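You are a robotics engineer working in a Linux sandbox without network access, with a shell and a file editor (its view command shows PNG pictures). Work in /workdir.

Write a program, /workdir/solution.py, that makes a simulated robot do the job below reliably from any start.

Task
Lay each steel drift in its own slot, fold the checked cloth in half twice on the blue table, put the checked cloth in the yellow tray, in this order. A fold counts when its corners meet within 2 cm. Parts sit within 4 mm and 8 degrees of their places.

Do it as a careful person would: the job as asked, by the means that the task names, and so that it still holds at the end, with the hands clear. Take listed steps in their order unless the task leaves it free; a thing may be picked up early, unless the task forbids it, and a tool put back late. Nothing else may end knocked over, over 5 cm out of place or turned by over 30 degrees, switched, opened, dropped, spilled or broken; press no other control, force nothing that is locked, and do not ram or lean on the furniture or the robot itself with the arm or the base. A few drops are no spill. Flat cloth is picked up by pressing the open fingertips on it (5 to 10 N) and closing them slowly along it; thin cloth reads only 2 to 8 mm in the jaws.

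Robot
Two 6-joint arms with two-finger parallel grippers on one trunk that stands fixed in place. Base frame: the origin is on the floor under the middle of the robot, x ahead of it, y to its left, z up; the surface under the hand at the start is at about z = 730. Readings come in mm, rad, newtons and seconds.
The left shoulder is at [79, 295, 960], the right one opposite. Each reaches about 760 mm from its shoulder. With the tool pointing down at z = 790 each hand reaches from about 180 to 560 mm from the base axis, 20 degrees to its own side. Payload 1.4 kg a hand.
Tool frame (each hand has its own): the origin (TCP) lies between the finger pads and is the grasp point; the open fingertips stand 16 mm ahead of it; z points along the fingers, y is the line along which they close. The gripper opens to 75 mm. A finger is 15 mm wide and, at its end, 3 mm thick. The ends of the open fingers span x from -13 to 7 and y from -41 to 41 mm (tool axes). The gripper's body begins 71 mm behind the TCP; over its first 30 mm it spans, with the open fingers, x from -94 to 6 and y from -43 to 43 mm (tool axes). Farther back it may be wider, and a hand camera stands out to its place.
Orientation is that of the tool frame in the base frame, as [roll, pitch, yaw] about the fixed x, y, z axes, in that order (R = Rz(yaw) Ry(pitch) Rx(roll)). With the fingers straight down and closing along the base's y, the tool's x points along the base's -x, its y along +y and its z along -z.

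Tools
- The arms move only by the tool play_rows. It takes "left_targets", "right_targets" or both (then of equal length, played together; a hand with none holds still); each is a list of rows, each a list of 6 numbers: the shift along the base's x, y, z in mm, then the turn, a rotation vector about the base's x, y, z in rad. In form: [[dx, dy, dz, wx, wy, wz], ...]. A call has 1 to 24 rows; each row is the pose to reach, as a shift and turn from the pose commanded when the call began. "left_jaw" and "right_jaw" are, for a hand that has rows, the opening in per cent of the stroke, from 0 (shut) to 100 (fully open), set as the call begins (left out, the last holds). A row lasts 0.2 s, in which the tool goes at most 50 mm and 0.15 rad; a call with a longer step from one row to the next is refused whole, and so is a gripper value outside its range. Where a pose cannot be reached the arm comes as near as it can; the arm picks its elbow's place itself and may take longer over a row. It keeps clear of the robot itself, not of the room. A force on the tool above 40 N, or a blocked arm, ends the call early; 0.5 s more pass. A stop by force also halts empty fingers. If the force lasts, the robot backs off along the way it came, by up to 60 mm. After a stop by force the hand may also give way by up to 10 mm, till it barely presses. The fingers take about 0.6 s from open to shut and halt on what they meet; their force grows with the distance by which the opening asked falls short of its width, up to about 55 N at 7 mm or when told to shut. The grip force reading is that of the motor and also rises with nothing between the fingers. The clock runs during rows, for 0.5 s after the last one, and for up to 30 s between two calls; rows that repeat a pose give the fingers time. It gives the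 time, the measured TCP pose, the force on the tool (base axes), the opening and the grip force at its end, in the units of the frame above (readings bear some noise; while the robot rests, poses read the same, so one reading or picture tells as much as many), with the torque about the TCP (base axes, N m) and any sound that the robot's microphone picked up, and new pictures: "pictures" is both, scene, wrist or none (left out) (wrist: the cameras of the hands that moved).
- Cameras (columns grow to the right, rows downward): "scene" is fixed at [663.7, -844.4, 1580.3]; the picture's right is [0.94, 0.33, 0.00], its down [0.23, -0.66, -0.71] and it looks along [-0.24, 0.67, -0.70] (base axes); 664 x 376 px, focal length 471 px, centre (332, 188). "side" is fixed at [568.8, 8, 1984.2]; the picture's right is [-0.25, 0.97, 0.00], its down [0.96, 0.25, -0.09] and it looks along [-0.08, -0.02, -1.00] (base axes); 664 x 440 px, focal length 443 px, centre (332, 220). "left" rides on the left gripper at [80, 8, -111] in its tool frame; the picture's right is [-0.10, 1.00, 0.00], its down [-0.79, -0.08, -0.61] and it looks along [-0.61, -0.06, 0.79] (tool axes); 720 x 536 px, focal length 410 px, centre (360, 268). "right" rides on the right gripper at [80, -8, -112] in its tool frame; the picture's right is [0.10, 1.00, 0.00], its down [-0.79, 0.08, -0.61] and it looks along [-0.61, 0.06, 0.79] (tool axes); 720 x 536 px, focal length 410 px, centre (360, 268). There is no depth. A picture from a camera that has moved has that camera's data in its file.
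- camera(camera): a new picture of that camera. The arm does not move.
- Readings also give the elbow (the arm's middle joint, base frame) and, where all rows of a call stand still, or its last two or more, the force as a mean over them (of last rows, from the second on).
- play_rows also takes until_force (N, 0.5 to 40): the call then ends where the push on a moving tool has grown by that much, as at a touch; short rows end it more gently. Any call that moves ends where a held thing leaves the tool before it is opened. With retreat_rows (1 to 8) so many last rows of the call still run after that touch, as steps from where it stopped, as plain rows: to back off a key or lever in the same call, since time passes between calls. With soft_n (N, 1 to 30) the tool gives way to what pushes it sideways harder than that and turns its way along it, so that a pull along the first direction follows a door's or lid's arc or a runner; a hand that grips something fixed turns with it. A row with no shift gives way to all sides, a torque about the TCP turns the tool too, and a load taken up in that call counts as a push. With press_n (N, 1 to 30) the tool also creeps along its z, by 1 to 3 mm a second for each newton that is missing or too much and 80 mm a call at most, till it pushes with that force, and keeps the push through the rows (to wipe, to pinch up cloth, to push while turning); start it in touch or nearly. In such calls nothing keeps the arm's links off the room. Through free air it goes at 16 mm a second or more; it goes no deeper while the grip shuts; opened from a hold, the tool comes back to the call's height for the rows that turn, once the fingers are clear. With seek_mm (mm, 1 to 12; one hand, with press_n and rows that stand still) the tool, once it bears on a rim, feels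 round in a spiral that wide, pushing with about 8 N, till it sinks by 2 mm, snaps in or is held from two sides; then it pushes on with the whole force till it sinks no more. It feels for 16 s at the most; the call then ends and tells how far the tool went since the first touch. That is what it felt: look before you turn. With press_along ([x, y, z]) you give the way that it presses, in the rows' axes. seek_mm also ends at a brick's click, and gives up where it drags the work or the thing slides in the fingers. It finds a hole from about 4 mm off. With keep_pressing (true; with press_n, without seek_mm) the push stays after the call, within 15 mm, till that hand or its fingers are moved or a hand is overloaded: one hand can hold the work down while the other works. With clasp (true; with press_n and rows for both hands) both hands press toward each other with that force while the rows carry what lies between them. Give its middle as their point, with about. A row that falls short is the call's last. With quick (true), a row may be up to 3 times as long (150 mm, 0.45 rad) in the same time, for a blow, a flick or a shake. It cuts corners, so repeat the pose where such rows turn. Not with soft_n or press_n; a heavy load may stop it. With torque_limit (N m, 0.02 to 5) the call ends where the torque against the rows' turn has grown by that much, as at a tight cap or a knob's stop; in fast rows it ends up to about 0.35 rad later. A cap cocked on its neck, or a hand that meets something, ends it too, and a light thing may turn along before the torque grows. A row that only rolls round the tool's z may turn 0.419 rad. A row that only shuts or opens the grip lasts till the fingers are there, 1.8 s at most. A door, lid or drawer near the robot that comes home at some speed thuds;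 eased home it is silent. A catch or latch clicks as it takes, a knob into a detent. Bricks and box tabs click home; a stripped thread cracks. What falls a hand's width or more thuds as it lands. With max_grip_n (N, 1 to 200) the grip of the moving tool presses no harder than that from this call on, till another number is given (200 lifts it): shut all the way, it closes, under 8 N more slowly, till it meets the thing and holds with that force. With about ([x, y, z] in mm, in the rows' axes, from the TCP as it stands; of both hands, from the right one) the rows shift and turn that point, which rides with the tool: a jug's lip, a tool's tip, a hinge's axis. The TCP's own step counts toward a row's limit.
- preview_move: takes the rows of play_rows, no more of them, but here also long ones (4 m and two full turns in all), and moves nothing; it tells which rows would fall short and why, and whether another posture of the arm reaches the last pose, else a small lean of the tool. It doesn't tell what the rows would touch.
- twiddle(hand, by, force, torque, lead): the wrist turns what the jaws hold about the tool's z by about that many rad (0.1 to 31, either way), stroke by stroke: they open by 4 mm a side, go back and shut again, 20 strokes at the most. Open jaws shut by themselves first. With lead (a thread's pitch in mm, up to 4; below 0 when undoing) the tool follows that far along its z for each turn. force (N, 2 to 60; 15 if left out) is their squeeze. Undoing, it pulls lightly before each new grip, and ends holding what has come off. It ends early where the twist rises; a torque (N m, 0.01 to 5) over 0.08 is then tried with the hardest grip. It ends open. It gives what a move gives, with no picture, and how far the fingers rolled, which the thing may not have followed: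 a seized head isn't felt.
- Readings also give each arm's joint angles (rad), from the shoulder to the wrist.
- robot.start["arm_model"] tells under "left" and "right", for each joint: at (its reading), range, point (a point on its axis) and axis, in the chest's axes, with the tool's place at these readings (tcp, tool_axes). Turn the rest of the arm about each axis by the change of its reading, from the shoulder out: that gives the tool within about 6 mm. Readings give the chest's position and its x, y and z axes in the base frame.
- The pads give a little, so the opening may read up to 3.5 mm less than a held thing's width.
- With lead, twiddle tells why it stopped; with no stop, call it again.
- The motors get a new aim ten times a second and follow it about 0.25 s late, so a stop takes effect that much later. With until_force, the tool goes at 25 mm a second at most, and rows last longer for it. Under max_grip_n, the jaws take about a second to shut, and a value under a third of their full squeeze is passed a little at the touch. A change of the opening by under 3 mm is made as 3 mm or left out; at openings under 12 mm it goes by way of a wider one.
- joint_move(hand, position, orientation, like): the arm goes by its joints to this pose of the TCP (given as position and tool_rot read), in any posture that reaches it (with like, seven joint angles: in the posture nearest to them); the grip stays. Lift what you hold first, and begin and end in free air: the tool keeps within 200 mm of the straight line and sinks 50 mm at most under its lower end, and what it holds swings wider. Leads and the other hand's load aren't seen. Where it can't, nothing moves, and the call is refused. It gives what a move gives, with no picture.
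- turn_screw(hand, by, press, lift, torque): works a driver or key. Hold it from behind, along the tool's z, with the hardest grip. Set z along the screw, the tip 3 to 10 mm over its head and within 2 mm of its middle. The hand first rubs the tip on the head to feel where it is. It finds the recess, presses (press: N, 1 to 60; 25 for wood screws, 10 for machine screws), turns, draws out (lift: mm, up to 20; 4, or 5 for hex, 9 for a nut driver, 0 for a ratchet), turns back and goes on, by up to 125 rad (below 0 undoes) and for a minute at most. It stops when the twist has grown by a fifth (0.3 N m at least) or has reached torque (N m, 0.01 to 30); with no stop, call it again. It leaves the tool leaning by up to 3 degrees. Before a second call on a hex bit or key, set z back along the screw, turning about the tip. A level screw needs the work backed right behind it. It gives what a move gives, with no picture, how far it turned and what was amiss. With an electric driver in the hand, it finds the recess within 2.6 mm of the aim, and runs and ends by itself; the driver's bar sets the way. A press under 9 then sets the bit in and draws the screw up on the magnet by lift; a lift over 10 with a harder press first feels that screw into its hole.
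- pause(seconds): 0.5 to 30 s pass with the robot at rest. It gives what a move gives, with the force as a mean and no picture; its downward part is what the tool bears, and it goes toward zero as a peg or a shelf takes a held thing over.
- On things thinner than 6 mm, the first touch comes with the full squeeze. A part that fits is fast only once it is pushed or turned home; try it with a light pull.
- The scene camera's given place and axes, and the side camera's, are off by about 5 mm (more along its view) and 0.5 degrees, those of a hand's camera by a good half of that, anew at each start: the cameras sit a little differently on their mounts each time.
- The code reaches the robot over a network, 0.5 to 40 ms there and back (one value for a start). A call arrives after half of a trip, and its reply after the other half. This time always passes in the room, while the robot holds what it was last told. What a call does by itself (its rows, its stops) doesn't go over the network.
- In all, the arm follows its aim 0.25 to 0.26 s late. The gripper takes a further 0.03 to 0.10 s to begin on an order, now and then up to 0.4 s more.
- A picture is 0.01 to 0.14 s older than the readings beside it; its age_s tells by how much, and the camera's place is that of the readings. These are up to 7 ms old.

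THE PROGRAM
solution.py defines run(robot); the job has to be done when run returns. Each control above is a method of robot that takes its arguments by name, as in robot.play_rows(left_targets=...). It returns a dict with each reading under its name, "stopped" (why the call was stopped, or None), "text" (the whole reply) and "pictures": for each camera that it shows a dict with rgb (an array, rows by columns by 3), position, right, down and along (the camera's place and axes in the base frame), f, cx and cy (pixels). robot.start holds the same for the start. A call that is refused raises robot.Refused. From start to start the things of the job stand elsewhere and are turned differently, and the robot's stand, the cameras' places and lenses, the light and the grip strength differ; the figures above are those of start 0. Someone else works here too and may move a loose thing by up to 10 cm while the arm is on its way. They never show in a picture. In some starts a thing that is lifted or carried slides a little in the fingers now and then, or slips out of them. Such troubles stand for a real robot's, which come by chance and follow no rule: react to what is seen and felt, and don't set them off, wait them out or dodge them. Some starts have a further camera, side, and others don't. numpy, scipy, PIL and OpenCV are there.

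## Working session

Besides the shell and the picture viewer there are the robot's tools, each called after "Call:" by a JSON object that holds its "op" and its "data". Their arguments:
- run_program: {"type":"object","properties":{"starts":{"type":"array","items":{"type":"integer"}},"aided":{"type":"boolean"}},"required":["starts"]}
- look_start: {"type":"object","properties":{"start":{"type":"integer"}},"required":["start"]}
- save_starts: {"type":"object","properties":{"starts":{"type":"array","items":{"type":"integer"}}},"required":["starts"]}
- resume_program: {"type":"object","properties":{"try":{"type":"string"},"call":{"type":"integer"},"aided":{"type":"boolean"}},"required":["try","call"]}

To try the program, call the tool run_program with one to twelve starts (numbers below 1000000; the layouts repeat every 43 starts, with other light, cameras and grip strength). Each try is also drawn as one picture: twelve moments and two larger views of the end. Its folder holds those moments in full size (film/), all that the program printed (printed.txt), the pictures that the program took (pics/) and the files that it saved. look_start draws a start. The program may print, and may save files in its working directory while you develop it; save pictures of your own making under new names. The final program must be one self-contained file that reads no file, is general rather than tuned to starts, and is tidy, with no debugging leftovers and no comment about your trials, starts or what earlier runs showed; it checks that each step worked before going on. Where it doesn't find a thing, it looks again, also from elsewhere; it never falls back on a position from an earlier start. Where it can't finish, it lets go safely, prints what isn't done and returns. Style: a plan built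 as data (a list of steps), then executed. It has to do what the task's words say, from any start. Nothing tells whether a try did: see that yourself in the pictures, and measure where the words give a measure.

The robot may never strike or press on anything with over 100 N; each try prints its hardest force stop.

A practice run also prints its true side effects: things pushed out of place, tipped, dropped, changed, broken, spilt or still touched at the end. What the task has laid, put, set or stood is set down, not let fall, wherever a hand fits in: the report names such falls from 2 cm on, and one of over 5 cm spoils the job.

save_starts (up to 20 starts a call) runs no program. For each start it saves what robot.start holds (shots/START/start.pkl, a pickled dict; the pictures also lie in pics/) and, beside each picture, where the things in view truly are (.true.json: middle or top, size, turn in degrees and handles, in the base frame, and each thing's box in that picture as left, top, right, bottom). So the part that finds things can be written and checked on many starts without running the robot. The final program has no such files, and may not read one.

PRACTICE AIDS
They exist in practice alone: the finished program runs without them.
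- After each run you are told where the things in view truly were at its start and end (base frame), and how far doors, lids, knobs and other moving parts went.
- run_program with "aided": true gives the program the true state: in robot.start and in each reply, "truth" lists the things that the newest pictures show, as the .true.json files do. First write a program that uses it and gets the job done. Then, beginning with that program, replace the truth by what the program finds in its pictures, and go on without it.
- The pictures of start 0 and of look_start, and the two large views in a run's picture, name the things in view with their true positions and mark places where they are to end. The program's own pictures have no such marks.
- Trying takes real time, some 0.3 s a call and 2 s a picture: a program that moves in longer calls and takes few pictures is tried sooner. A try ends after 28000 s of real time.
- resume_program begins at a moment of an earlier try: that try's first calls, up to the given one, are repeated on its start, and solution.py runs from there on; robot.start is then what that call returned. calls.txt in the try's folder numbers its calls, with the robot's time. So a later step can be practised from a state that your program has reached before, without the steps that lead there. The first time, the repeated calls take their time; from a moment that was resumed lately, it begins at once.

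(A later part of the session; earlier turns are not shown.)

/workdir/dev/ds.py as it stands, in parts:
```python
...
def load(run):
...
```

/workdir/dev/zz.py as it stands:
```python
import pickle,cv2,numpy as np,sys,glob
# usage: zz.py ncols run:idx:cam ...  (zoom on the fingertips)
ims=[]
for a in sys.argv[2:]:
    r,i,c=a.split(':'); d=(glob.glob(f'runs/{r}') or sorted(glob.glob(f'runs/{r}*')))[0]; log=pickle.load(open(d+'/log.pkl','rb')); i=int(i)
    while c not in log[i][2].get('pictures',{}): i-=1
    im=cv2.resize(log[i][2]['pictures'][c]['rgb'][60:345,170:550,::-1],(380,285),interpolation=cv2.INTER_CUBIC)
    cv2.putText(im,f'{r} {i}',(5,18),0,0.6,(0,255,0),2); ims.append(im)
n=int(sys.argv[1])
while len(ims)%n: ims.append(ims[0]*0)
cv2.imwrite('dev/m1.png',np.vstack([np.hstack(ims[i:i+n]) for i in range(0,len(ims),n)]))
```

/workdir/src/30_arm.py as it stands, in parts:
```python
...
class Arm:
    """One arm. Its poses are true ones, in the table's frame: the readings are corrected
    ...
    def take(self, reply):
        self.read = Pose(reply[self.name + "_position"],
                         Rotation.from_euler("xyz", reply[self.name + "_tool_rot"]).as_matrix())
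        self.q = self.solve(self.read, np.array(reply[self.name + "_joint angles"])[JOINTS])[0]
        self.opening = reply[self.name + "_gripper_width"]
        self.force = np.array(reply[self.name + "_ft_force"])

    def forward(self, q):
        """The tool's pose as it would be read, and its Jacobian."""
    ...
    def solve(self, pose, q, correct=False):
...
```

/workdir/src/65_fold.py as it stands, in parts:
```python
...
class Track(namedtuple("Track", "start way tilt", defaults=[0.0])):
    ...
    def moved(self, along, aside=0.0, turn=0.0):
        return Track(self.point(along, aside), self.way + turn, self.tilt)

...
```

View /workdir/dev/m1.png

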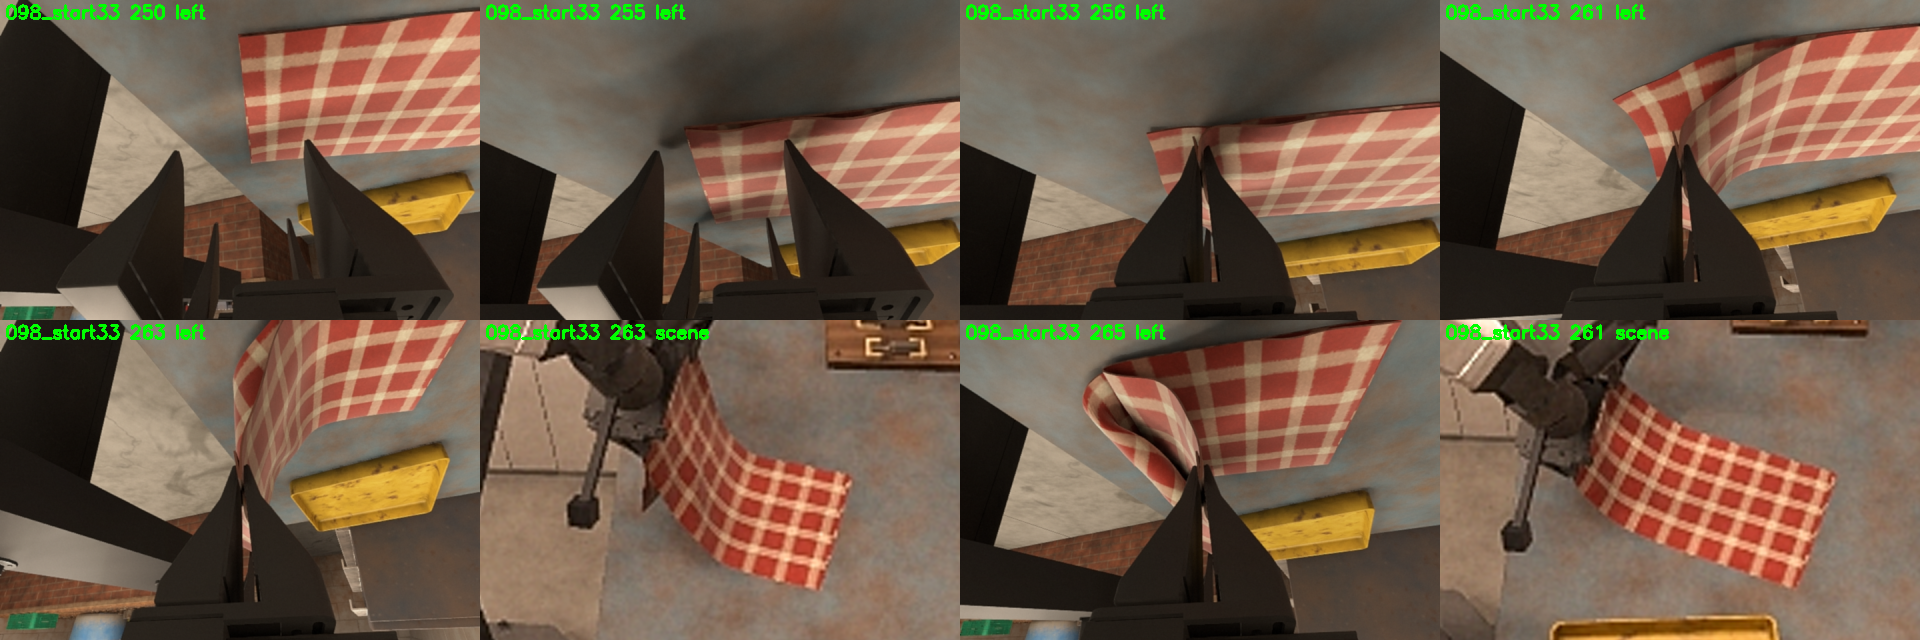

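```bash
cd /workdir; cat src/55_drifts.py; awk '/step 0/{exit} {print}' runs/098_start8/dbg.txt | cut -c1-170 | tail -42
```

```text
# ---------------------------------------------------------------- handling the drifts

NEAR_FOCUS, MID_FOCUS, FAR_FOCUS = np.array([[-24.0, 0, 94], [-40, 0, 150], [-45, 0, 220]])
CARRY = TABLE + 42


def dip_of(drift):
    """The slope at which a drift goes into its slot."""
    return 0.01 + 15 / drift.length


def spine(drift, pose, count=7):
    return pose(np.linspace(-0.5, 0.5, count)[:, None] * [drift.length, 0, 0])


def aligned(hand, held, centre, axis):
    """The hand pose nearest to this one that puts the held drift's middle at centre, along the line axis."""
    now = (hand * held).R[:, 0]
    turn = np.cross(now, axis * np.sign(now @ axis))
    R = rot(unit(turn) * np.arcsin(norm(turn))) @ hand.R
    return Pose(centre - R @ held.p, R)


class Workbench:
    """The board and the drifts, worked by the left hand."""

    def __init__(self, rig):
        self.rig, self.arm = rig, rig.left
        self.loose, self.laid = {}, []
        self.board = self.cloth = None

    def find_board(self):
        for focus in (MID_FOCUS, FAR_FOCUS, NEAR_FOCUS):
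            self.rig.park(*self.rig.arms)
            scene = self.rig.scene()
            self.cloth = cv2.dilate(cloth_mask(self.rig.table, scene).astype(np.uint8), disk(5)) > 0
            board = spot_board(self.rig.table, scene)[1]
            view = self.rig.look_at(self.arm, board.p, focus)
            if view:
                camera, _, contrast = fit_board(view, board, [6, 6, 0.5, 0.001, 0.001, 0.03])
                if contrast > 0.55:
                    board = view.pose * camera.inv() * board
                    self.board = flat_pose(at(board.p, SLOT_FLOOR), board.yaw)
                    return
        raise Trouble("the board with the slots is not to be seen")

    def slot(self, drift):
        return self.board * flat_pose([0, drift.slot, HEX_FLAT], 0)

    def without_laid(self, view):
        view = copy.copy(view)
        view.hidden = view.hidden.copy()
        for drift in self.laid:
            cover(view, drift, self.slot(drift), view.hidden)
        return view

    def without_board(self, view, solids):
        view = self.without_laid(view)
        for solid in view.project(self.board(solids)):
            fill(view.hidden, solid)
        view.hidden = cv2.dilate(view.hidden, disk(1))
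        return view

    def steel(self, view, seen):
        """Whether this is grey steel, rather than an empty slot that feigns a drift's outline."""
        board = self.board([[x, y, 0] for x in (-60, -10, 0, 10, 60) for y in range(-108, 109, 4)])
        body = seen.pose([[x, 0, 3] for x in np.linspace(5, seen.drift.length - 30, 25) - seen.drift.length / 2])
        wood, metal = (sample(warmth(view.log), view.project(points))[view.shows(points)] for points in (board, body))
        return len(wood) < 30 or len(metal) < 5 or np.percentile(wood, 70) - np.median(metal) > 0.22

    def recognise(self, view, bar, length):
        seen = identify(self.without_laid(view), bar, length, [drift for drift in DRIFTS if drift not in self.laid])
        return seen if seen and (bar.p[2] < SLOT_FLOOR or self.steel(view, seen)) else None

    def slot_in(self, view, drift, pose, spread):
        """The slot of a drift that is at this pose, where the picture shows it; None if it does not."""
        hidden = cv2.dilate(cover(view, drift, pose, self.without_laid(view).hidden), disk(2))
        camera, _, contrast = fit_board(view, self.board, np.repeat([2.5, 0.008], 3) * spread, hidden)
        return view.pose * camera.inv() * self.slot(drift) if contrast > 0.55 else None

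    def survey(self, effort):
        """Look over the left part of the table for loose drifts; with more effort from elsewhere and farther round."""
        rig, table = self.rig, self.rig.table
        corner = np.array([table.near_corner[0], table.far_corner[1]])
        spots = [corner + spot for spot in ((200, -170), (60, -160), (60, -320), (200, -330))]
        spots += [self.board.p[:2] + [0, y] for y in (-70, 70)] * (effort > 0)
        spots += [corner + (x, -480) for x in (220, 80)] * (effort > 1)
        yaws = np.roll([0.0, -0.6, 0.6], -effort)
        views = [rig.look_at(self.arm, at(spot, TABLE), MID_FOCUS if effort % 2 else FAR_FOCUS, yaws) for spot in spots]
        views = [self.without_laid(view) for view in views if view]
        top = table.holds(PLAN_VIEW, -25) & (PLAN_VIEW[..., :2] < table.far_corner - 18).all(2)
        on_board = (abs(self.board.inv()(PLAN_VIEW)[..., :2]) < BOARD_SIZE / 2 + 25).all(2)
        box = [[[x, y, z] for x in (-87, 87) for y in (-117, 117) for z in (-16, 1)]]
        self.loose = {}
        for allowed, z, solids in ((top & ~self.cloth, TABLE, box), (on_board, SLOT_FLOOR + 4, BRACKET_BLOCKS),
                                   (self.cloth & (effort > 0), TABLE + 1, box)):
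            for bar, length in spot_bars([self.without_board(view, solids) for view in views], allowed, z + HEX_FLAT):
                if len(self.loose) + len(self.laid) == len(DRIFTS) and all(
                        seen.evidence > seen.drift.length for seen in self.loose.values()):
                    return
                around = bar([[x, y, 0] for x in np.linspace(-length / 2 - 12, length / 2 + 12, 5) for y in (-9, 9)])
                view = max(views, key=lambda view: view.shows(around).sum() - norm(view.pose.p - bar.p) / 100)
                self.note(self.recognise(view, bar, length))

    def note(self, seen):
        if seen and seen.evidence > getattr(self.loose.get(seen.drift), "evidence", 0):
            self.loose[seen.drift] = seen

    def find(self, drift):
        """The drift as a close look shows it just now."""
        for effort in range(-1, 4):
            if effort >= 0:
                self.survey(effort)
                dbg('survey', effort, [(d.name, round(s.evidence / d.length, 1)) for d, s in self.loose.items()])
            if drift in self.loose:
                pose = self.loose.pop(drift).pose
                yaws = sorted(wrap(pose.yaw + np.array([0, np.pi])), key=abs)
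                view = self.rig.look_at(self.arm, pose.p, NEAR_FOCUS,
                                        [yaw + turn for turn in (0, -0.4, 0.4, 1.2, -1.2) for yaw in yaws])
                seen = view and self.recognise(view, flat_pose(pose.p, pose.yaw), drift.length)
                dbg('hover', drift.name, seen and (seen.drift.name, round(seen.contrast, 2), round(seen.evidence / seen.drift.length, 1)))
                if seen and seen.drift is drift:
                    return seen
                self.note(seen)
        raise Trouble(f"the {drift.name} drift is not to be found")

    def slot_tilts(self, drift):
        """Tilts at which the hand may take this drift so as to reach its slot."""
        slot = self.slot(drift)
        return [tilt - dip_of(drift) for tilt in np.arange(0.35, 0.82, 0.05) if self.rig.reaches(
            self.arm, tips_at(slot.p + [6, 0, 20], wrap(slot.yaw, np.pi), tilt), bend=0.75)][:4]

    def grasp(self, pose, tilts, skews=(0.0,)):
        """A hand pose that takes a drift lying at this pose, by choice with its butt toward the camera."""
        point = pose([-5, 0, 0])
        for skew in skews:
            for yaw in pose.yaw + skew + np.array([0, np.pi]):
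                for tilt in tilts:
                    hand = tips_at(at(point, max(point[2] - HEX_FLAT, TABLE) + 6 * abs(np.sin(tilt))), yaw, tilt)
                    if self.rig.reaches(self.arm, hand, hand.shifted(UP * 45)):
                        return hand
        return None

    def room(self, hand):
        """The gap that the lowered fingers leave to the board and to the other drifts."""
        tips = hand([[x, y, TIP[2]] for x in (-12, 0, 12) for y in (-26, -20, 20, 26)])
        gaps = [norm((spine(drift, seen.pose, 25)[:, None] - tips)[..., :2]).min() - HEX_CORNER
                for drift, seen in self.loose.items()]
        if tips[:, 2].min() < SLOT_FLOOR - 3:
            gaps.append((abs(self.board.inv()(tips)[:, :2]) - BOARD_SIZE / 2).max(1).min())
        return min(gaps + [2.5])

    def holds(self):
        return 9 < self.arm.opening < 24

    def pick(self, seen, hand):
        """Take the drift and lift it. Returns its pose in the hand, or None."""
        rig, arm, across = self.rig, self.arm, hand.R[:, 1]
        aside = max(np.arange(-15, 16), key=lambda aside: self.room(hand.shifted(across * aside)) - 0.2 * abs(aside))
        hand = hand.shifted(across * aside)
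        dbg('aside', aside)
        rig.travel(arm, hand.shifted(UP * 45), hand.shifted(UP * 22), jaw=40, hold=1)
        rig.settle({arm: hand.shifted(UP * 22)}, 1.5, 2)
        rig.move({arm: [hand.shifted(UP * 5)]}, pace=8)
        rig.press({arm: hand}, -1.5 * UP)
        for side in np.array([1, -1]) * (np.sign(aside) or 1):
            if arm.pose.p[2] > hand.p[2] + 6:
                rig.press({arm: hand}, across * side * 5 - UP * 2)
                rig.press({arm: Pose(at(arm.pose.p, hand.p[2]), hand.R)}, -2.5 * UP)
        if arm.pose.p[2] > hand.p[2] + 6:
            return None
        rig.stay([arm], 5, jaw=0, max_grip_n=200)
        if not self.holds():
            return None
        held = arm.pose.inv() * seen.pose
        held = aligned(held, flat_pose([0, 0, 0], 0), held.p * [1, 0, 1], unit(held.R[:, 0] * [1, 0, 1]))
        arm.load = 0.018 * (seen.drift.length - 26)
        hand = Pose(at(arm.pose.p, hand.p[2]), hand.R)
        rig.move({arm: [hand.shifted(UP * max(CARRY + HEX_FLAT - seen.pose.p[2], 22))]}, pace=15)
        return held if self.holds() else None

    def let_go(self):
        arm = self.arm
        arm.load = 0.0
        self.rig.play({arm: [arm.read] * 2})
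        self.rig.stay([arm], 4, jaw=max(30, arm.opening + 8))
        self.rig.move({arm: [arm.pose.shifted(UP * np.clip(TABLE + 75 - arm.pose.p[2], 10, 50))]}, pace=12)

    def set_down(self, pose):
        """Carry what is held to where the hand has this pose, and stand it on the table."""
        self.rig.travel(self.arm, pose.shifted(UP * (CARRY - TABLE)), pace=25)
        if self.holds():
            self.rig.move({self.arm: [pose.shifted(UP * 5)]}, pace=8)
            self.rig.press({self.arm: pose}, -1.5 * UP)

    def turn_round(self, seen):
        """Move a drift that lies awkwardly to a free place where it can be taken for its slot."""
        drift, table = seen.drift, self.rig.table
        hand = self.grasp(seen.pose, (0.2, 0.1, 0.3, 0.0, 0.4, -0.1, 0.5, 0.6, -0.2, -0.3), (0, 0.2, -0.2, 0.45, -0.45))
        if hand is None:
            raise Trouble(f"the {drift.name} drift is out of reach")
        others = np.vstack([spine(other, s.pose) for other, s in self.loose.items()]
                           + [PLAN_VIEW[self.cloth][::20], self.board(BRACKET_BLOCKS[:, 0])])
        places = [flat_pose([table.near_corner[0] + x, table.far_corner[1] - y, TABLE + HEX_FLAT], yaw)
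                  for x in (90, 130, 170) for y in range(130, 380, 40) for yaw in (0, -0.7, 0.7, -1.4, 1.4)]
        tilts = self.slot_tilts(drift)
        for place in sorted(places, key=lambda place: -min(norm(spine(drift, place)[:, None] - others).min(), 70)):
            turn = place.yaw - heading(-hand.R[:, 0])
            lying = flat_pose(place.p, seen.pose.yaw + turn)
            goal = lying * flat_pose(seen.pose.p, seen.pose.yaw).inv() * hand
            if self.rig.reaches(self.arm, goal, goal.shifted(UP * 45)) and self.grasp(lying, tilts):
                if self.pick(seen, hand):
                    self.set_down(goal)
                    self.loose[drift] = seen._replace(pose=lying)
                return self.let_go()
        raise Trouble(f"there is no room to turn the {drift.name} drift")

    def insert(self, drift, held):
        """Carry the held drift to its slot, dip its near end in and draw it to the slot's end."""
        rig, arm, slot = self.rig, self.arm, self.slot(drift)
        hand = flat_pose([0, 0, 0], wrap(slot.yaw, np.pi) - heading(-arm.pose.R[:, 0])) * arm.pose
        ahead, dip = np.sign(slot.R[0, 0]), dip_of(drift)

        def goal(along, lift):
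            sloped = aligned(hand, held, slot([ahead * along, 0, 0]), slot.R @ [ahead * np.cos(dip), 0, np.sin(dip)])
            tip = (sloped * held)([drift.length / 2, 0, 0])[2] - drift.pin
            lowest = min((sloped * held)(drift_corners(drift))[..., 2].min(), tip)
            return sloped.shifted(UP * (slot.p[2] - HEX_FLAT + lift - lowest))

        above = goal(6, CARRY - SLOT_FLOOR - 3)
        if not rig.reaches(arm, above, goal(5, 0), bend=0.4):
            return False
        rig.travel(arm, above, pace=25, hold=2)
        for spread in (1, 2, 3):
            if not self.holds():
                return False
            view = rig.snap(arm)
            seen = max((fit_drift(view, drift, arm.pose * held * Pose([0, 0, 0], rot([roll, 0, 0])),
                                  [3, 0.5, 1.5, 0.1, 0.04, 0.01], spread) for roll in (0, np.pi / 6)),
                       key=lambda sighting: sighting.evidence)
            found = self.slot_in(view, drift, seen.pose, spread)
            dbg('ins', drift.name, seen.contrast, bool(found), (arm.pose * held).step_to(seen.pose) * DEG)
            slot = found or slot
            if found and seen.contrast > 0.42:
                held = arm.pose.inv() * seen.pose
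                break
        if not rig.reaches(arm, goal(5, 10), goal(5, 0), bend=0.35):
            return False
        rig.move({arm: [goal(5, 10), goal(5, 0)]}, pace=5, hold=1)
        for along, pull, weight in ((4, 0, 2), (-1.4, 4, 1.5), (-1.4, 5, 0.5)):
            if self.holds():
                rig.press({arm: goal(along, 0)}, slot.R @ [-ahead * pull, 0, -weight], rows=3)
        return True

    def seated(self, drift):
        """Whether a look at its slot shows the drift lying flat in it."""
        if drift in self.laid:
            self.laid.remove(drift)
        for yaws in ((0, -0.4, 0.4), (0.5, -0.5, 0)):
            view = self.rig.look_at(self.arm, self.slot(drift).p, NEAR_FOCUS, yaws)
            slot = view and self.slot_in(view, drift, self.slot(drift), 1.5)
            if not slot:
                continue
            fits = [fit_drift(view, drift, slot * flat_pose([0, 0, 0], turn) * pose,
                              [3.5 if pose.p.any() else 1.5, 1, 0.02, 0.002, 0.0002, 0.015], above=slot.p[2] - 1)
                    for pose in resting_poses(drift) for turn in (0, np.pi)]
            flat, best = (max(some, key=lambda sighting: sighting.contrast) for some in (fits[:2], fits))
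            dbg('seated', drift.name, flat.contrast, best.contrast, slot.inv()(flat.pose.p))
            if not self.steel(view, best):
                return False
            if flat.contrast > max(0.55, best.contrast - 0.03) and norm(flat.pose.p - slot.p) < 3.2:
                self.laid.append(drift)
                return True
        if slot and best.contrast > 0.5:
            self.loose[drift] = best
        return False

    def attempt(self, drift, insist):
        """One try at getting a drift into its slot. Unless told to insist, one that lies awkwardly is left."""
        seen = self.find(drift)
        hand = self.grasp(seen.pose, self.slot_tilts(drift))
        if hand is None and not insist:
            self.loose[drift] = seen
            return True
        if hand is None:
            self.turn_round(seen)
            return False
        held = self.pick(seen, hand)
        dbg('picked', bool(held), self.arm.opening)
        inserted = held and self.insert(drift, held)
        if held and not inserted and self.holds():
            self.set_down(hand)
        self.let_go()
        return bool(inserted) and self.seated(drift)

    def lay(self, drift, insist):
        if drift in self.laid and self.seated(drift):
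            return
        trouble = Trouble(f"the {drift.name} drift will not go into its slot")
        for _ in range(8 if insist else 2):
            try:
                if self.attempt(drift, insist):
                    return
            except Trouble as error:
                trouble = error
                dbg('trouble', error)
                self.rig.put_down(self.arm)
        if insist:
            raise trouble
148 hover tiny ('tiny', np.float32(0.73), np.float64(2.1))
148 aside 0
155 picked True 16.6
157 ins tiny 0.69 False [3.6 0.1 2.6 5.6 1.7 2.1]
158 ins tiny 0.59 False [3.6 0.1 2.4 5.9 1.9 1.8]
159 ins tiny 0.56 True [4.9 0.1 2.1 6.4 1.6 2.1]
168 seated tiny 0.56 0.67 [-2.5  2.  -0. ]
170 seated tiny 0.58 0.58 [-3.1  2.4  0. ]
172 hover tiny ('tiny', np.float32(0.57), np.float64(0.9))
172 aside 0
179 picked True 16.6
181 ins tiny 0.57 False [ 4.4  0.4  1.2  4.9 -5.5  0.7]
182 ins tiny 0.48 True [ 1.6 -0.4  1.  -0.6  2.3 -0.3]
191 seated tiny 0.47 0.67 [-3.6  1.3 -0. ]
193 seated tiny 0.46 0.63 [-3.6  2.2 -0. ]
195 hover tiny ('tiny', np.float32(0.61), np.float64(1.4))
195 aside 0
210 hover tiny None
218 survey 0 [('tiny', np.float64(1.7))]
220 hover tiny ('tiny', np.float32(0.61), np.float64(1.4))
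220 aside 0
226 picked True 16.6
228 ins tiny 0.71 True [-1.7 -0.1 -0.   0.1 -0.   0.1]
237 seated tiny 0.53 0.68 [-3.6  1.6 -0. ]
239 seated tiny 0.53 0.64 [-3.9  2.5 -0. ]
241 hover tiny ('tiny', np.float32(0.7), np.float64(1.9))
241 aside 0
256 hover tiny ('tiny', np.float32(0.61), np.float64(1.3))
256 aside 0
263 picked True 16.6
265 ins tiny 0.69 True [-0.6  0.   0.1  0.4 -0.   0.1]
274 seated tiny 0.54 0.68 [-3.7  1.1 -0. ]
276 seated tiny 0.57 0.61 [-3.9  1.7 -0. ]
278 hover tiny ('tiny', np.float32(0.69), np.float64(1.9))
278 aside 0
293 hover tiny ('tiny', np.float32(0.64), np.float64(1.5))
293 aside 0
300 picked True 16.6
302 ins tiny 0.67 True [-1.5  0.   0.1  0.5  0.2  0.4]
311 seated tiny 0.59 0.68 [5.7 0.6 0. ]
313 seated tiny 0.56 0.68 [-3.1  1.5 -0. ]
313 T FAILED the tiny drift will not go into its slot
```

```bash
cd /workdir; sed -n 1,60p src/50_board.py; cat > dev/dd.py <<'E'
import pickle,sys,numpy as np
run,name,a,b=sys.argv[1],sys.argv[2],int(sys.argv[3]),int(sys.argv[4]); log=pickle.load(open(f'runs/{run}/log.pkl','rb'))
for i in range(a,b+1):
    n,k,o=log[i]; t=[t for t in o.get('truth') or [] if t['name'].startswith(name)]
    if 'left_position' in o: print(i,len(k.get('left_targets',[])),k.get('left_jaw'),np.round(o['left_position'],1),np.round(o['left_tool_rot'],2),np.round(o['left_ft_force']),o['left_gripper_width'],[{k:v for k,v in x.items() if k not in('name','box','size','handles')} for x in t],(o['stopped'] or '')[:50])
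E
python3 dev/dd.py 098_start8 tiny 256 276 | cut -c1-220; python3 dev/zz.py 4 098_start8:157:left 098_start8:168:left 098_start8:170:left 098_start8:265:left 098_start8:274:left 098_start8:276:left 098_start8:302:left 098_start8:311:left
```

```text
# ---------------------------------------------------------------- finding the board and the drifts

Drift = namedtuple("Drift", "name length pin slot")
DRIFTS = [Drift("tiny", 62, 2.5, -96), Drift("stubby", 84, 3.3, -48), Drift("short", 106, 4.1, 0),
          Drift("medium", 128, 5.1, 48), Drift("long", 150, 5.7, 96)]
HEX_CORNER, HEX_FLAT, PIN_LENGTH = 9.24, 8.0, 24.2
SLOT_FLOOR, SLOT_DEPTH = TABLE + 16.0, 8.0
BOARD_SIZE = np.array([168.0, 227.0])


def brackets():
    """The edges and the solid blocks of the brackets that form the slots, in the board's frame."""
    edges, blocks = [], []
    for drift in DRIFTS:
        end = drift.length / 2 + 1.4
        plan = np.array([(18, -14), (end + 4, -14), (end + 4, 14), (18, 14),
                         (18, 10), (end, 10), (end, -10), (18, -10)])
        for side in (-1, 1):
            low, high = (np.c_[plan * [side, 1] + [0, drift.slot], np.full(8, z)] for z in (0, SLOT_DEPTH))
            for k in range(8):
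                edges += [*pieces(low[k - 1], low[k], 14), *pieces(high[k - 1], high[k], 14), [low[k], high[k]]]
            blocks += [np.vstack([low[k], high[k]]) for k in ([0, 1, 6, 7], [1, 2, 5, 6], [2, 3, 4, 5])]
    return np.array(edges), np.array(blocks)


BRACKET_EDGES, BRACKET_BLOCKS = brackets()


def spot_board(table, scene):
    """The board's rough pose: where a fixed picture best matches the pattern of its brackets."""
    light = sample(scene.log.mean(2), scene.project(PLAN_VIEW + np.float32([0, 0, SLOT_FLOOR + 6 - TABLE])))
    light = light - blur(light, 4)
    best = (0.0, None)
    for yaw in np.radians(np.arange(-180, 180, 3)):
        pattern = np.zeros((141, 141), np.float32)
        for block in flat_pose([0, 0, 0], yaw)(BRACKET_BLOCKS):
            fill(pattern, block[:, 1::-1] / CELL + 70)
        match = cv2.matchTemplate(light, blur(pattern, 1) - blur(pattern, 4), cv2.TM_CCOEFF_NORMED)
        _, score, _, cell = cv2.minMaxLoc(match * table.top[70:-70, 70:-70])
        if score > best[0]:
            best = (score, flat_pose(at(point_of(np.add(cell, 70)), SLOT_FLOOR), yaw))
    return best


def fit_board(view, board, sigma, hidden=None):
    """Shift and turn the camera till the brackets fit. Returns its pose, the covariance and the contrast."""
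    edges, blocks = board(BRACKET_EDGES), board(BRACKET_BLOCKS)

    def outline(x):
        seen = view.seen_from(view.pose.moved(x))
        solid = view.blank()
        for block in seen.project(blocks):
            fill(solid, block)
        segments = seen.project(edges)
        inner, outer = (sample(solid.astype(np.float32), segments.mean(1) + side * normals(segments))
                        for side in (1.8, -1.8))
        use = (abs(inner - outer) > 0.95) & seen.shows(edges, hidden).all(1)
        use &= norm(segments[:, 1] - segments[:, 0]) > 4
256 1 None [377.9 408.2 831.6] [ 3.13  0.01 -3.14] [-1.  0.  0.] 74.9 [{'centre': [403.0, 412.0, 738.0], 'yaw': 1.0, 'tilt': 0, 'foot_top_z': [730.0, 746.0]}] 
257 5 53.333333333333336 [400.9 407.7 766.9] [ 3.13  0.27 -3.12] [ 0. -0.  1.] 40.0 [{'centre': [403.0, 412.0, 738.0], 'yaw': 1.0, 'tilt': 0, 'foot_top_z': [730.0, 746.0]}] 
258 2 None [391.3 403.3 760.3] [-3.14  0.24 -3.12] [-0. -0.  1.] 40.0 [{'centre': [403.0, 412.0, 738.0], 'yaw': 1.0, 'tilt': 0, 'foot_top_z': [730.0, 746.0]}] 
259 2 None [397.7 406.  762.9] [-3.14  0.26 -3.12] [-1. -0.  1.] 40.0 [{'centre': [403.0, 412.0, 738.0], 'yaw': 1.0, 'tilt': 0, 'foot_top_z': [730.0, 746.0]}] 
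260 3 None [397.1 405.5 747.9] [ 3.13  0.25 -3.12] [-0.  0.  1.] 40.0 [{'centre': [403.0, 412.0, 738.0], 'yaw': 1.0, 'tilt': 0, 'foot_top_z': [730.0, 746.0]}] 
261 5 None [396.2 405.2 741.2] [ 3.13  0.25 -3.12] [-0.  0.  0.] 40.0 [{'centre': [403.0, 412.0, 738.0], 'yaw': 1.0, 'tilt': 0, 'foot_top_z': [730.0, 746.0]}] 
262 5 0.0 [396.1 405.3 741.1] [ 3.14  0.25 -3.12] [-0.  0.  0.] 16.6 [{'centre': [403.0, 412.0, 738.0], 'yaw': 1.0, 'tilt': 0, 'foot_top_z': [730.0, 746.0]}] 
263 4 None [405.5 407.8 786.3] [ 3.14  0.26 -3.12] [ 2.  1. -2.] 16.6 [{'centre': [412.0, 414.0, 783.0], 'yaw': 1.0, 'tilt': 1, 'foot_top_z': [775.0, 791.0]}] 
264 20 None [641.8 197.4 789.5] [3.08 0.54 3.13] [-0.  0. -0.] 16.6 [{'centre': [645.0, 198.0, 793.0], 'yaw': 0.0, 'tilt': 16, 'foot_top_z': [777.0, 809.0]}] 
265 1 None [641.8 197.3 789.6] [3.08 0.54 3.13] [ 0. -0.  0.] 16.6 [{'centre': [645.0, 198.0, 792.0], 'yaw': 0.0, 'tilt': 16, 'foot_top_z': [776.0, 808.0]}] 
266 8 None [638.5 193.4 764.6] [3.09 0.54 3.14] [ 2. -0. -1.] 16.6 [{'centre': [642.0, 193.0, 768.0], 'yaw': 0.0, 'tilt': 16, 'foot_top_z': [752.0, 783.0]}] 
267 4 None [634.2 195.9 758.7] [3.08 0.53 3.13] [ 0. -0.  4.] 16.6 [{'centre': [638.0, 194.0, 761.0], 'yaw': 0.0, 'tilt': 15, 'foot_top_z': [746.0, 777.0]}] 
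268 4 None [628.8 194.6 758.4] [3.08 0.52 3.12] [1. 0. 4.] 16.6 [{'centre': [634.0, 195.0, 761.0], 'yaw': 0.0, 'tilt': 15, 'foot_top_z': [746.0, 777.0]}] 
269 4 None [626.6 194.8 758.4] [3.08 0.52 3.12] [ 3. -1.  5.] 16.6 [{'centre': [632.0, 195.0, 761.0], 'yaw': 0.0, 'tilt': 15, 'foot_top_z': [746.0, 777.0]}] 
270 2 None [633.2 196.7 762.5] [3.07 0.53 3.12] [-2.  0. -1.] 16.6 [{'centre': [636.0, 195.0, 765.0], 'yaw': 0.0, 'tilt': 15, 'foot_top_z': [749.0, 781.0]}] 
271 4 40.0 [634.1 197.1 764.2] [3.07 0.53 3.13] [-1.  1. -0.] 29.4 [{'centre': [642.0, 196.0, 756.0], 'yaw': 4.0, 'tilt': 3, 'foot_top_z': [746.0, 765.0]}] 
272 4 None [640.1 195.1 795. ] [3.07 0.54 3.12] [ 0.  0. -1.] 29.4 [{'centre': [642.0, 196.0, 756.0], 'yaw': 4.0, 'tilt': 3, 'foot_top_z': [746.0, 765.0]}] 
273 4 100.0 [571.1 199.7 812.6] [3.08 0.29 3.14] [ 4. -1. -0.] 74.9 [{'centre': [642.0, 196.0, 756.0], 'yaw': 4.0, 'tilt': 3, 'foot_top_z': [746.0, 765.0]}] 
274 1 None [568.8 200.3 811.8] [3.08 0.28 3.14] [ 0. -1.  1.] 74.9 [{'centre': [642.0, 196.0, 756.0], 'yaw': 4.0, 'tilt': 3, 'foot_top_z': [746.0, 765.0]}] 
275 6 100.0 [584.1 168.6 823.1] [ 3.04  0.47 -2.68] [-5.  1.  0.] 74.9 [{'centre': [642.0, 196.0, 756.0], 'yaw': 4.0, 'tilt': 3, 'foot_top_z': [746.0, 765.0]}] 
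276 1 None [584.  167.8 823.3] [ 3.04  0.47 -2.68] [-1.  0.  0.] 74.9 [{'centre': [642.0, 196.0, 756.0], 'yaw': 4.0, 'tilt': 3, 'foot_top_z': [746.0, 765.0]}] 
```

View /workdir/dev/m1.png

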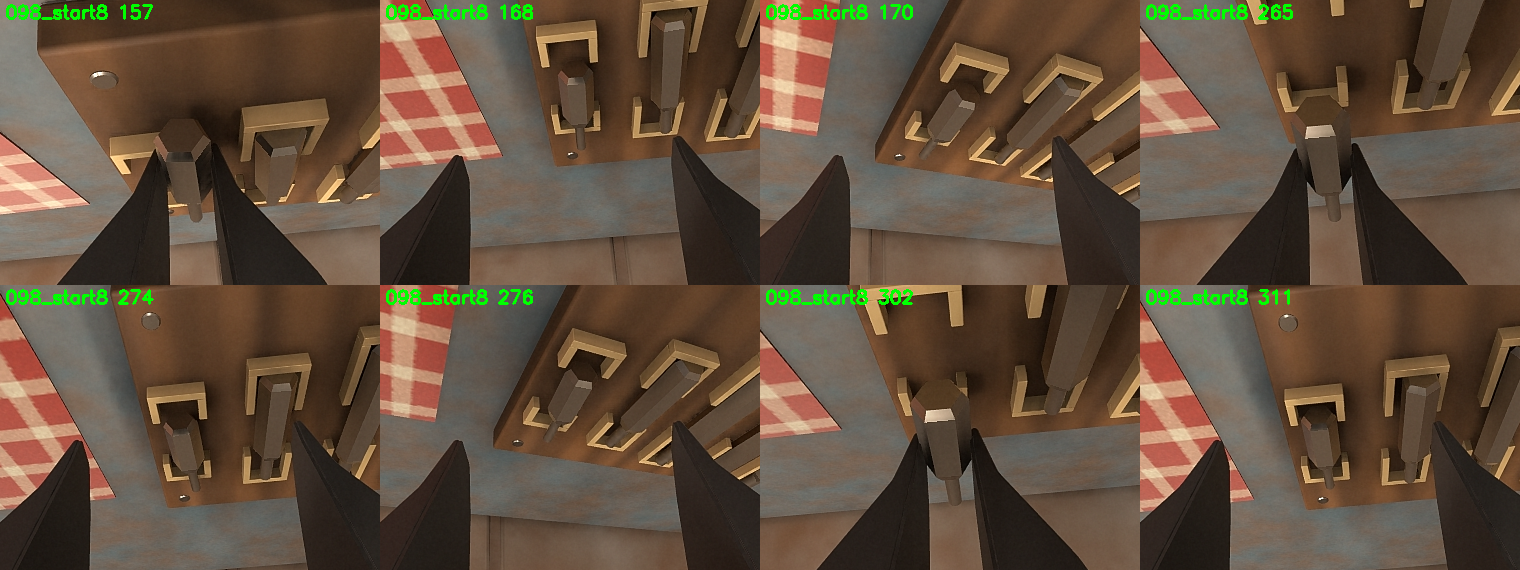

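```bash
cd /workdir; cat > dev/t71.py <<'E'
import sys,pickle,glob,numpy as np
exec(''.join(open(f).read() for f in sorted(glob.glob('src/[1-6]*.py')))+open('dev/rec.py').read())
for d in sys.argv[1:]:
    log=pickle.load(open(f'runs/{d}/log.pkl','rb')); out=[]
    for name in ('left','right'):
        a=Arm(name,log[0][2]); rows=[]; qa=a.q
        for n,k,o in log[1:]:
            if n!='play_rows': continue
            q0=a.q; a.take(o)
            if name+'_targets' not in k: continue
            T=k[name+'_targets']; before=a.aim.moved(np.array(T[-3])) if len(T)>2 else a.aim
            a.aim=a.read if o['stopped'] or 'out of reach' in o['text'] else a.aim.moved(np.array(T[-1]))
            if o['stopped'] or 'out of reach' in o['text'] or a.read.p[2]<790 or a.opening<20: continue
            qa=a.solve(a.aim,a.q)[0]; dq=qa-a.solve(before,a.q)[0]
            if abs(dq).max()>.005: rows.append((qa-a.q,dq,a.forward(a.q)[1][2]))
        lag,dq,g=map(np.array,zip(*rows)); s=''
        for j in range(6):
            use=abs(dq[:,j])>.004; A=np.c_[np.sign(dq[use,j]),np.ones(use.sum())]
            c=np.linalg.lstsq(A,lag[use,j],rcond=None)[0]; s+=f' | {c[0]*1e3:4.1f} {c[1]*1e3:5.1f} ~{np.std(lag[use,j]-A@c)*1e3:3.1f}'
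        print(d[4:],name[0],len(rows),s)
E
python3 dev/t71.py 098_start{1,5,8,14,16,20,26,33}
```

```text
start1 l 63  |  3.2  -0.3 ~4.1 | 12.6  -1.4 ~8.6 |  9.2  -2.8 ~14.4 |  5.4   0.3 ~8.7 |  4.9   0.6 ~1.9 |  3.8  -1.3 ~4.1
start1 r 32  |  4.0  -1.0 ~5.0 | 10.3  -1.5 ~4.6 |  7.6  -0.1 ~6.1 |  3.6   1.5 ~5.3 |  3.6  -0.8 ~2.4 |  4.9   0.1 ~4.5
start5 l 63  |  2.5  -0.2 ~3.8 | 10.0  -1.6 ~8.7 |  3.6  -0.7 ~14.4 |  2.3   1.0 ~9.0 |  5.1  -0.8 ~2.8 |  4.8  -0.7 ~4.2
start5 r 32  |  4.9   3.4 ~4.6 | 11.1  -3.3 ~8.4 |  8.5   7.9 ~15.0 |  2.4  -0.5 ~10.6 |  5.6  -2.7 ~3.4 |  6.8   4.3 ~4.9
start8 l 86  |  4.9  -1.0 ~5.2 | 12.6  -9.7 ~21.2 | -0.9  31.7 ~34.7 |  2.3 -13.5 ~23.2 |  7.2  -4.4 ~11.5 |  6.6  -0.1 ~6.5
start8 r 40  |  8.5  -5.2 ~8.3 |  5.4  -1.7 ~14.4 |  0.3  25.1 ~44.4 | -1.3 -18.2 ~27.5 |  6.0 -12.0 ~8.8 |  7.0  -5.1 ~10.1
start14 l 50  |  2.8   0.7 ~1.8 | 11.5   1.2 ~5.6 |  8.3  -1.9 ~5.2 |  4.0  -0.4 ~4.5 |  5.9   1.0 ~2.3 |  4.7   0.7 ~2.5
start14 r 31  |  2.6   0.9 ~2.6 |  9.8   0.8 ~5.0 |  8.9  -0.5 ~4.1 |  4.0  -0.8 ~3.2 |  5.0   0.6 ~1.6 |  5.5   1.2 ~2.5
start16 l 58  |  2.6  -0.4 ~1.8 | 11.4  -2.3 ~5.0 |  4.8   0.5 ~6.1 |  3.6  -0.8 ~4.6 |  4.6   0.4 ~2.3 |  4.3  -1.8 ~3.0
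start16 r 31  |  3.1  -1.1 ~2.3 | 10.7  -0.8 ~6.8 |  6.6   0.5 ~9.3 |  3.5  -1.4 ~5.7 |  3.5  -0.9 ~2.8 |  4.1  -2.0 ~2.0
start20 l 60  |  3.7   0.5 ~3.4 | 11.1  -0.8 ~5.8 |  5.7   2.4 ~7.8 |  3.0  -3.8 ~5.7 |  5.6   0.4 ~2.4 |  5.2   0.8 ~3.7
start20 r 38  |  2.3   1.1 ~3.2 | 10.2  -0.7 ~5.2 |  6.8  -2.1 ~8.2 |  3.4   1.4 ~6.1 |  5.3  -0.0 ~2.5 |  4.7  -0.1 ~3.8
start26 l 64  |  5.1  -5.8 ~11.7 | 11.7   3.4 ~17.0 |  7.7  -3.0 ~18.2 |  4.8   4.5 ~17.0 |  3.0  -0.2 ~8.4 |  4.2  -7.7 ~17.6
start26 r 37  |  2.7  -1.6 ~4.8 |  9.9   3.6 ~9.6 | 10.2  -6.1 ~11.9 |  6.0   2.5 ~9.0 |  5.1   6.3 ~8.0 |  6.1   4.2 ~8.9
start33 l 71  |  2.7   0.5 ~2.6 | 12.2  -1.6 ~6.1 |  7.4  -1.2 ~8.5 |  4.8   0.7 ~5.5 |  5.2   0.8 ~2.5 |  4.6   0.3 ~2.7
start33 r 34  |  2.6  -1.2 ~3.5 |  9.6   0.0 ~5.4 |  8.0  -2.3 ~5.4 |  4.5  -0.5 ~4.3 |  3.6  -1.3 ~3.8 |  5.5  -2.4 ~4.0
```

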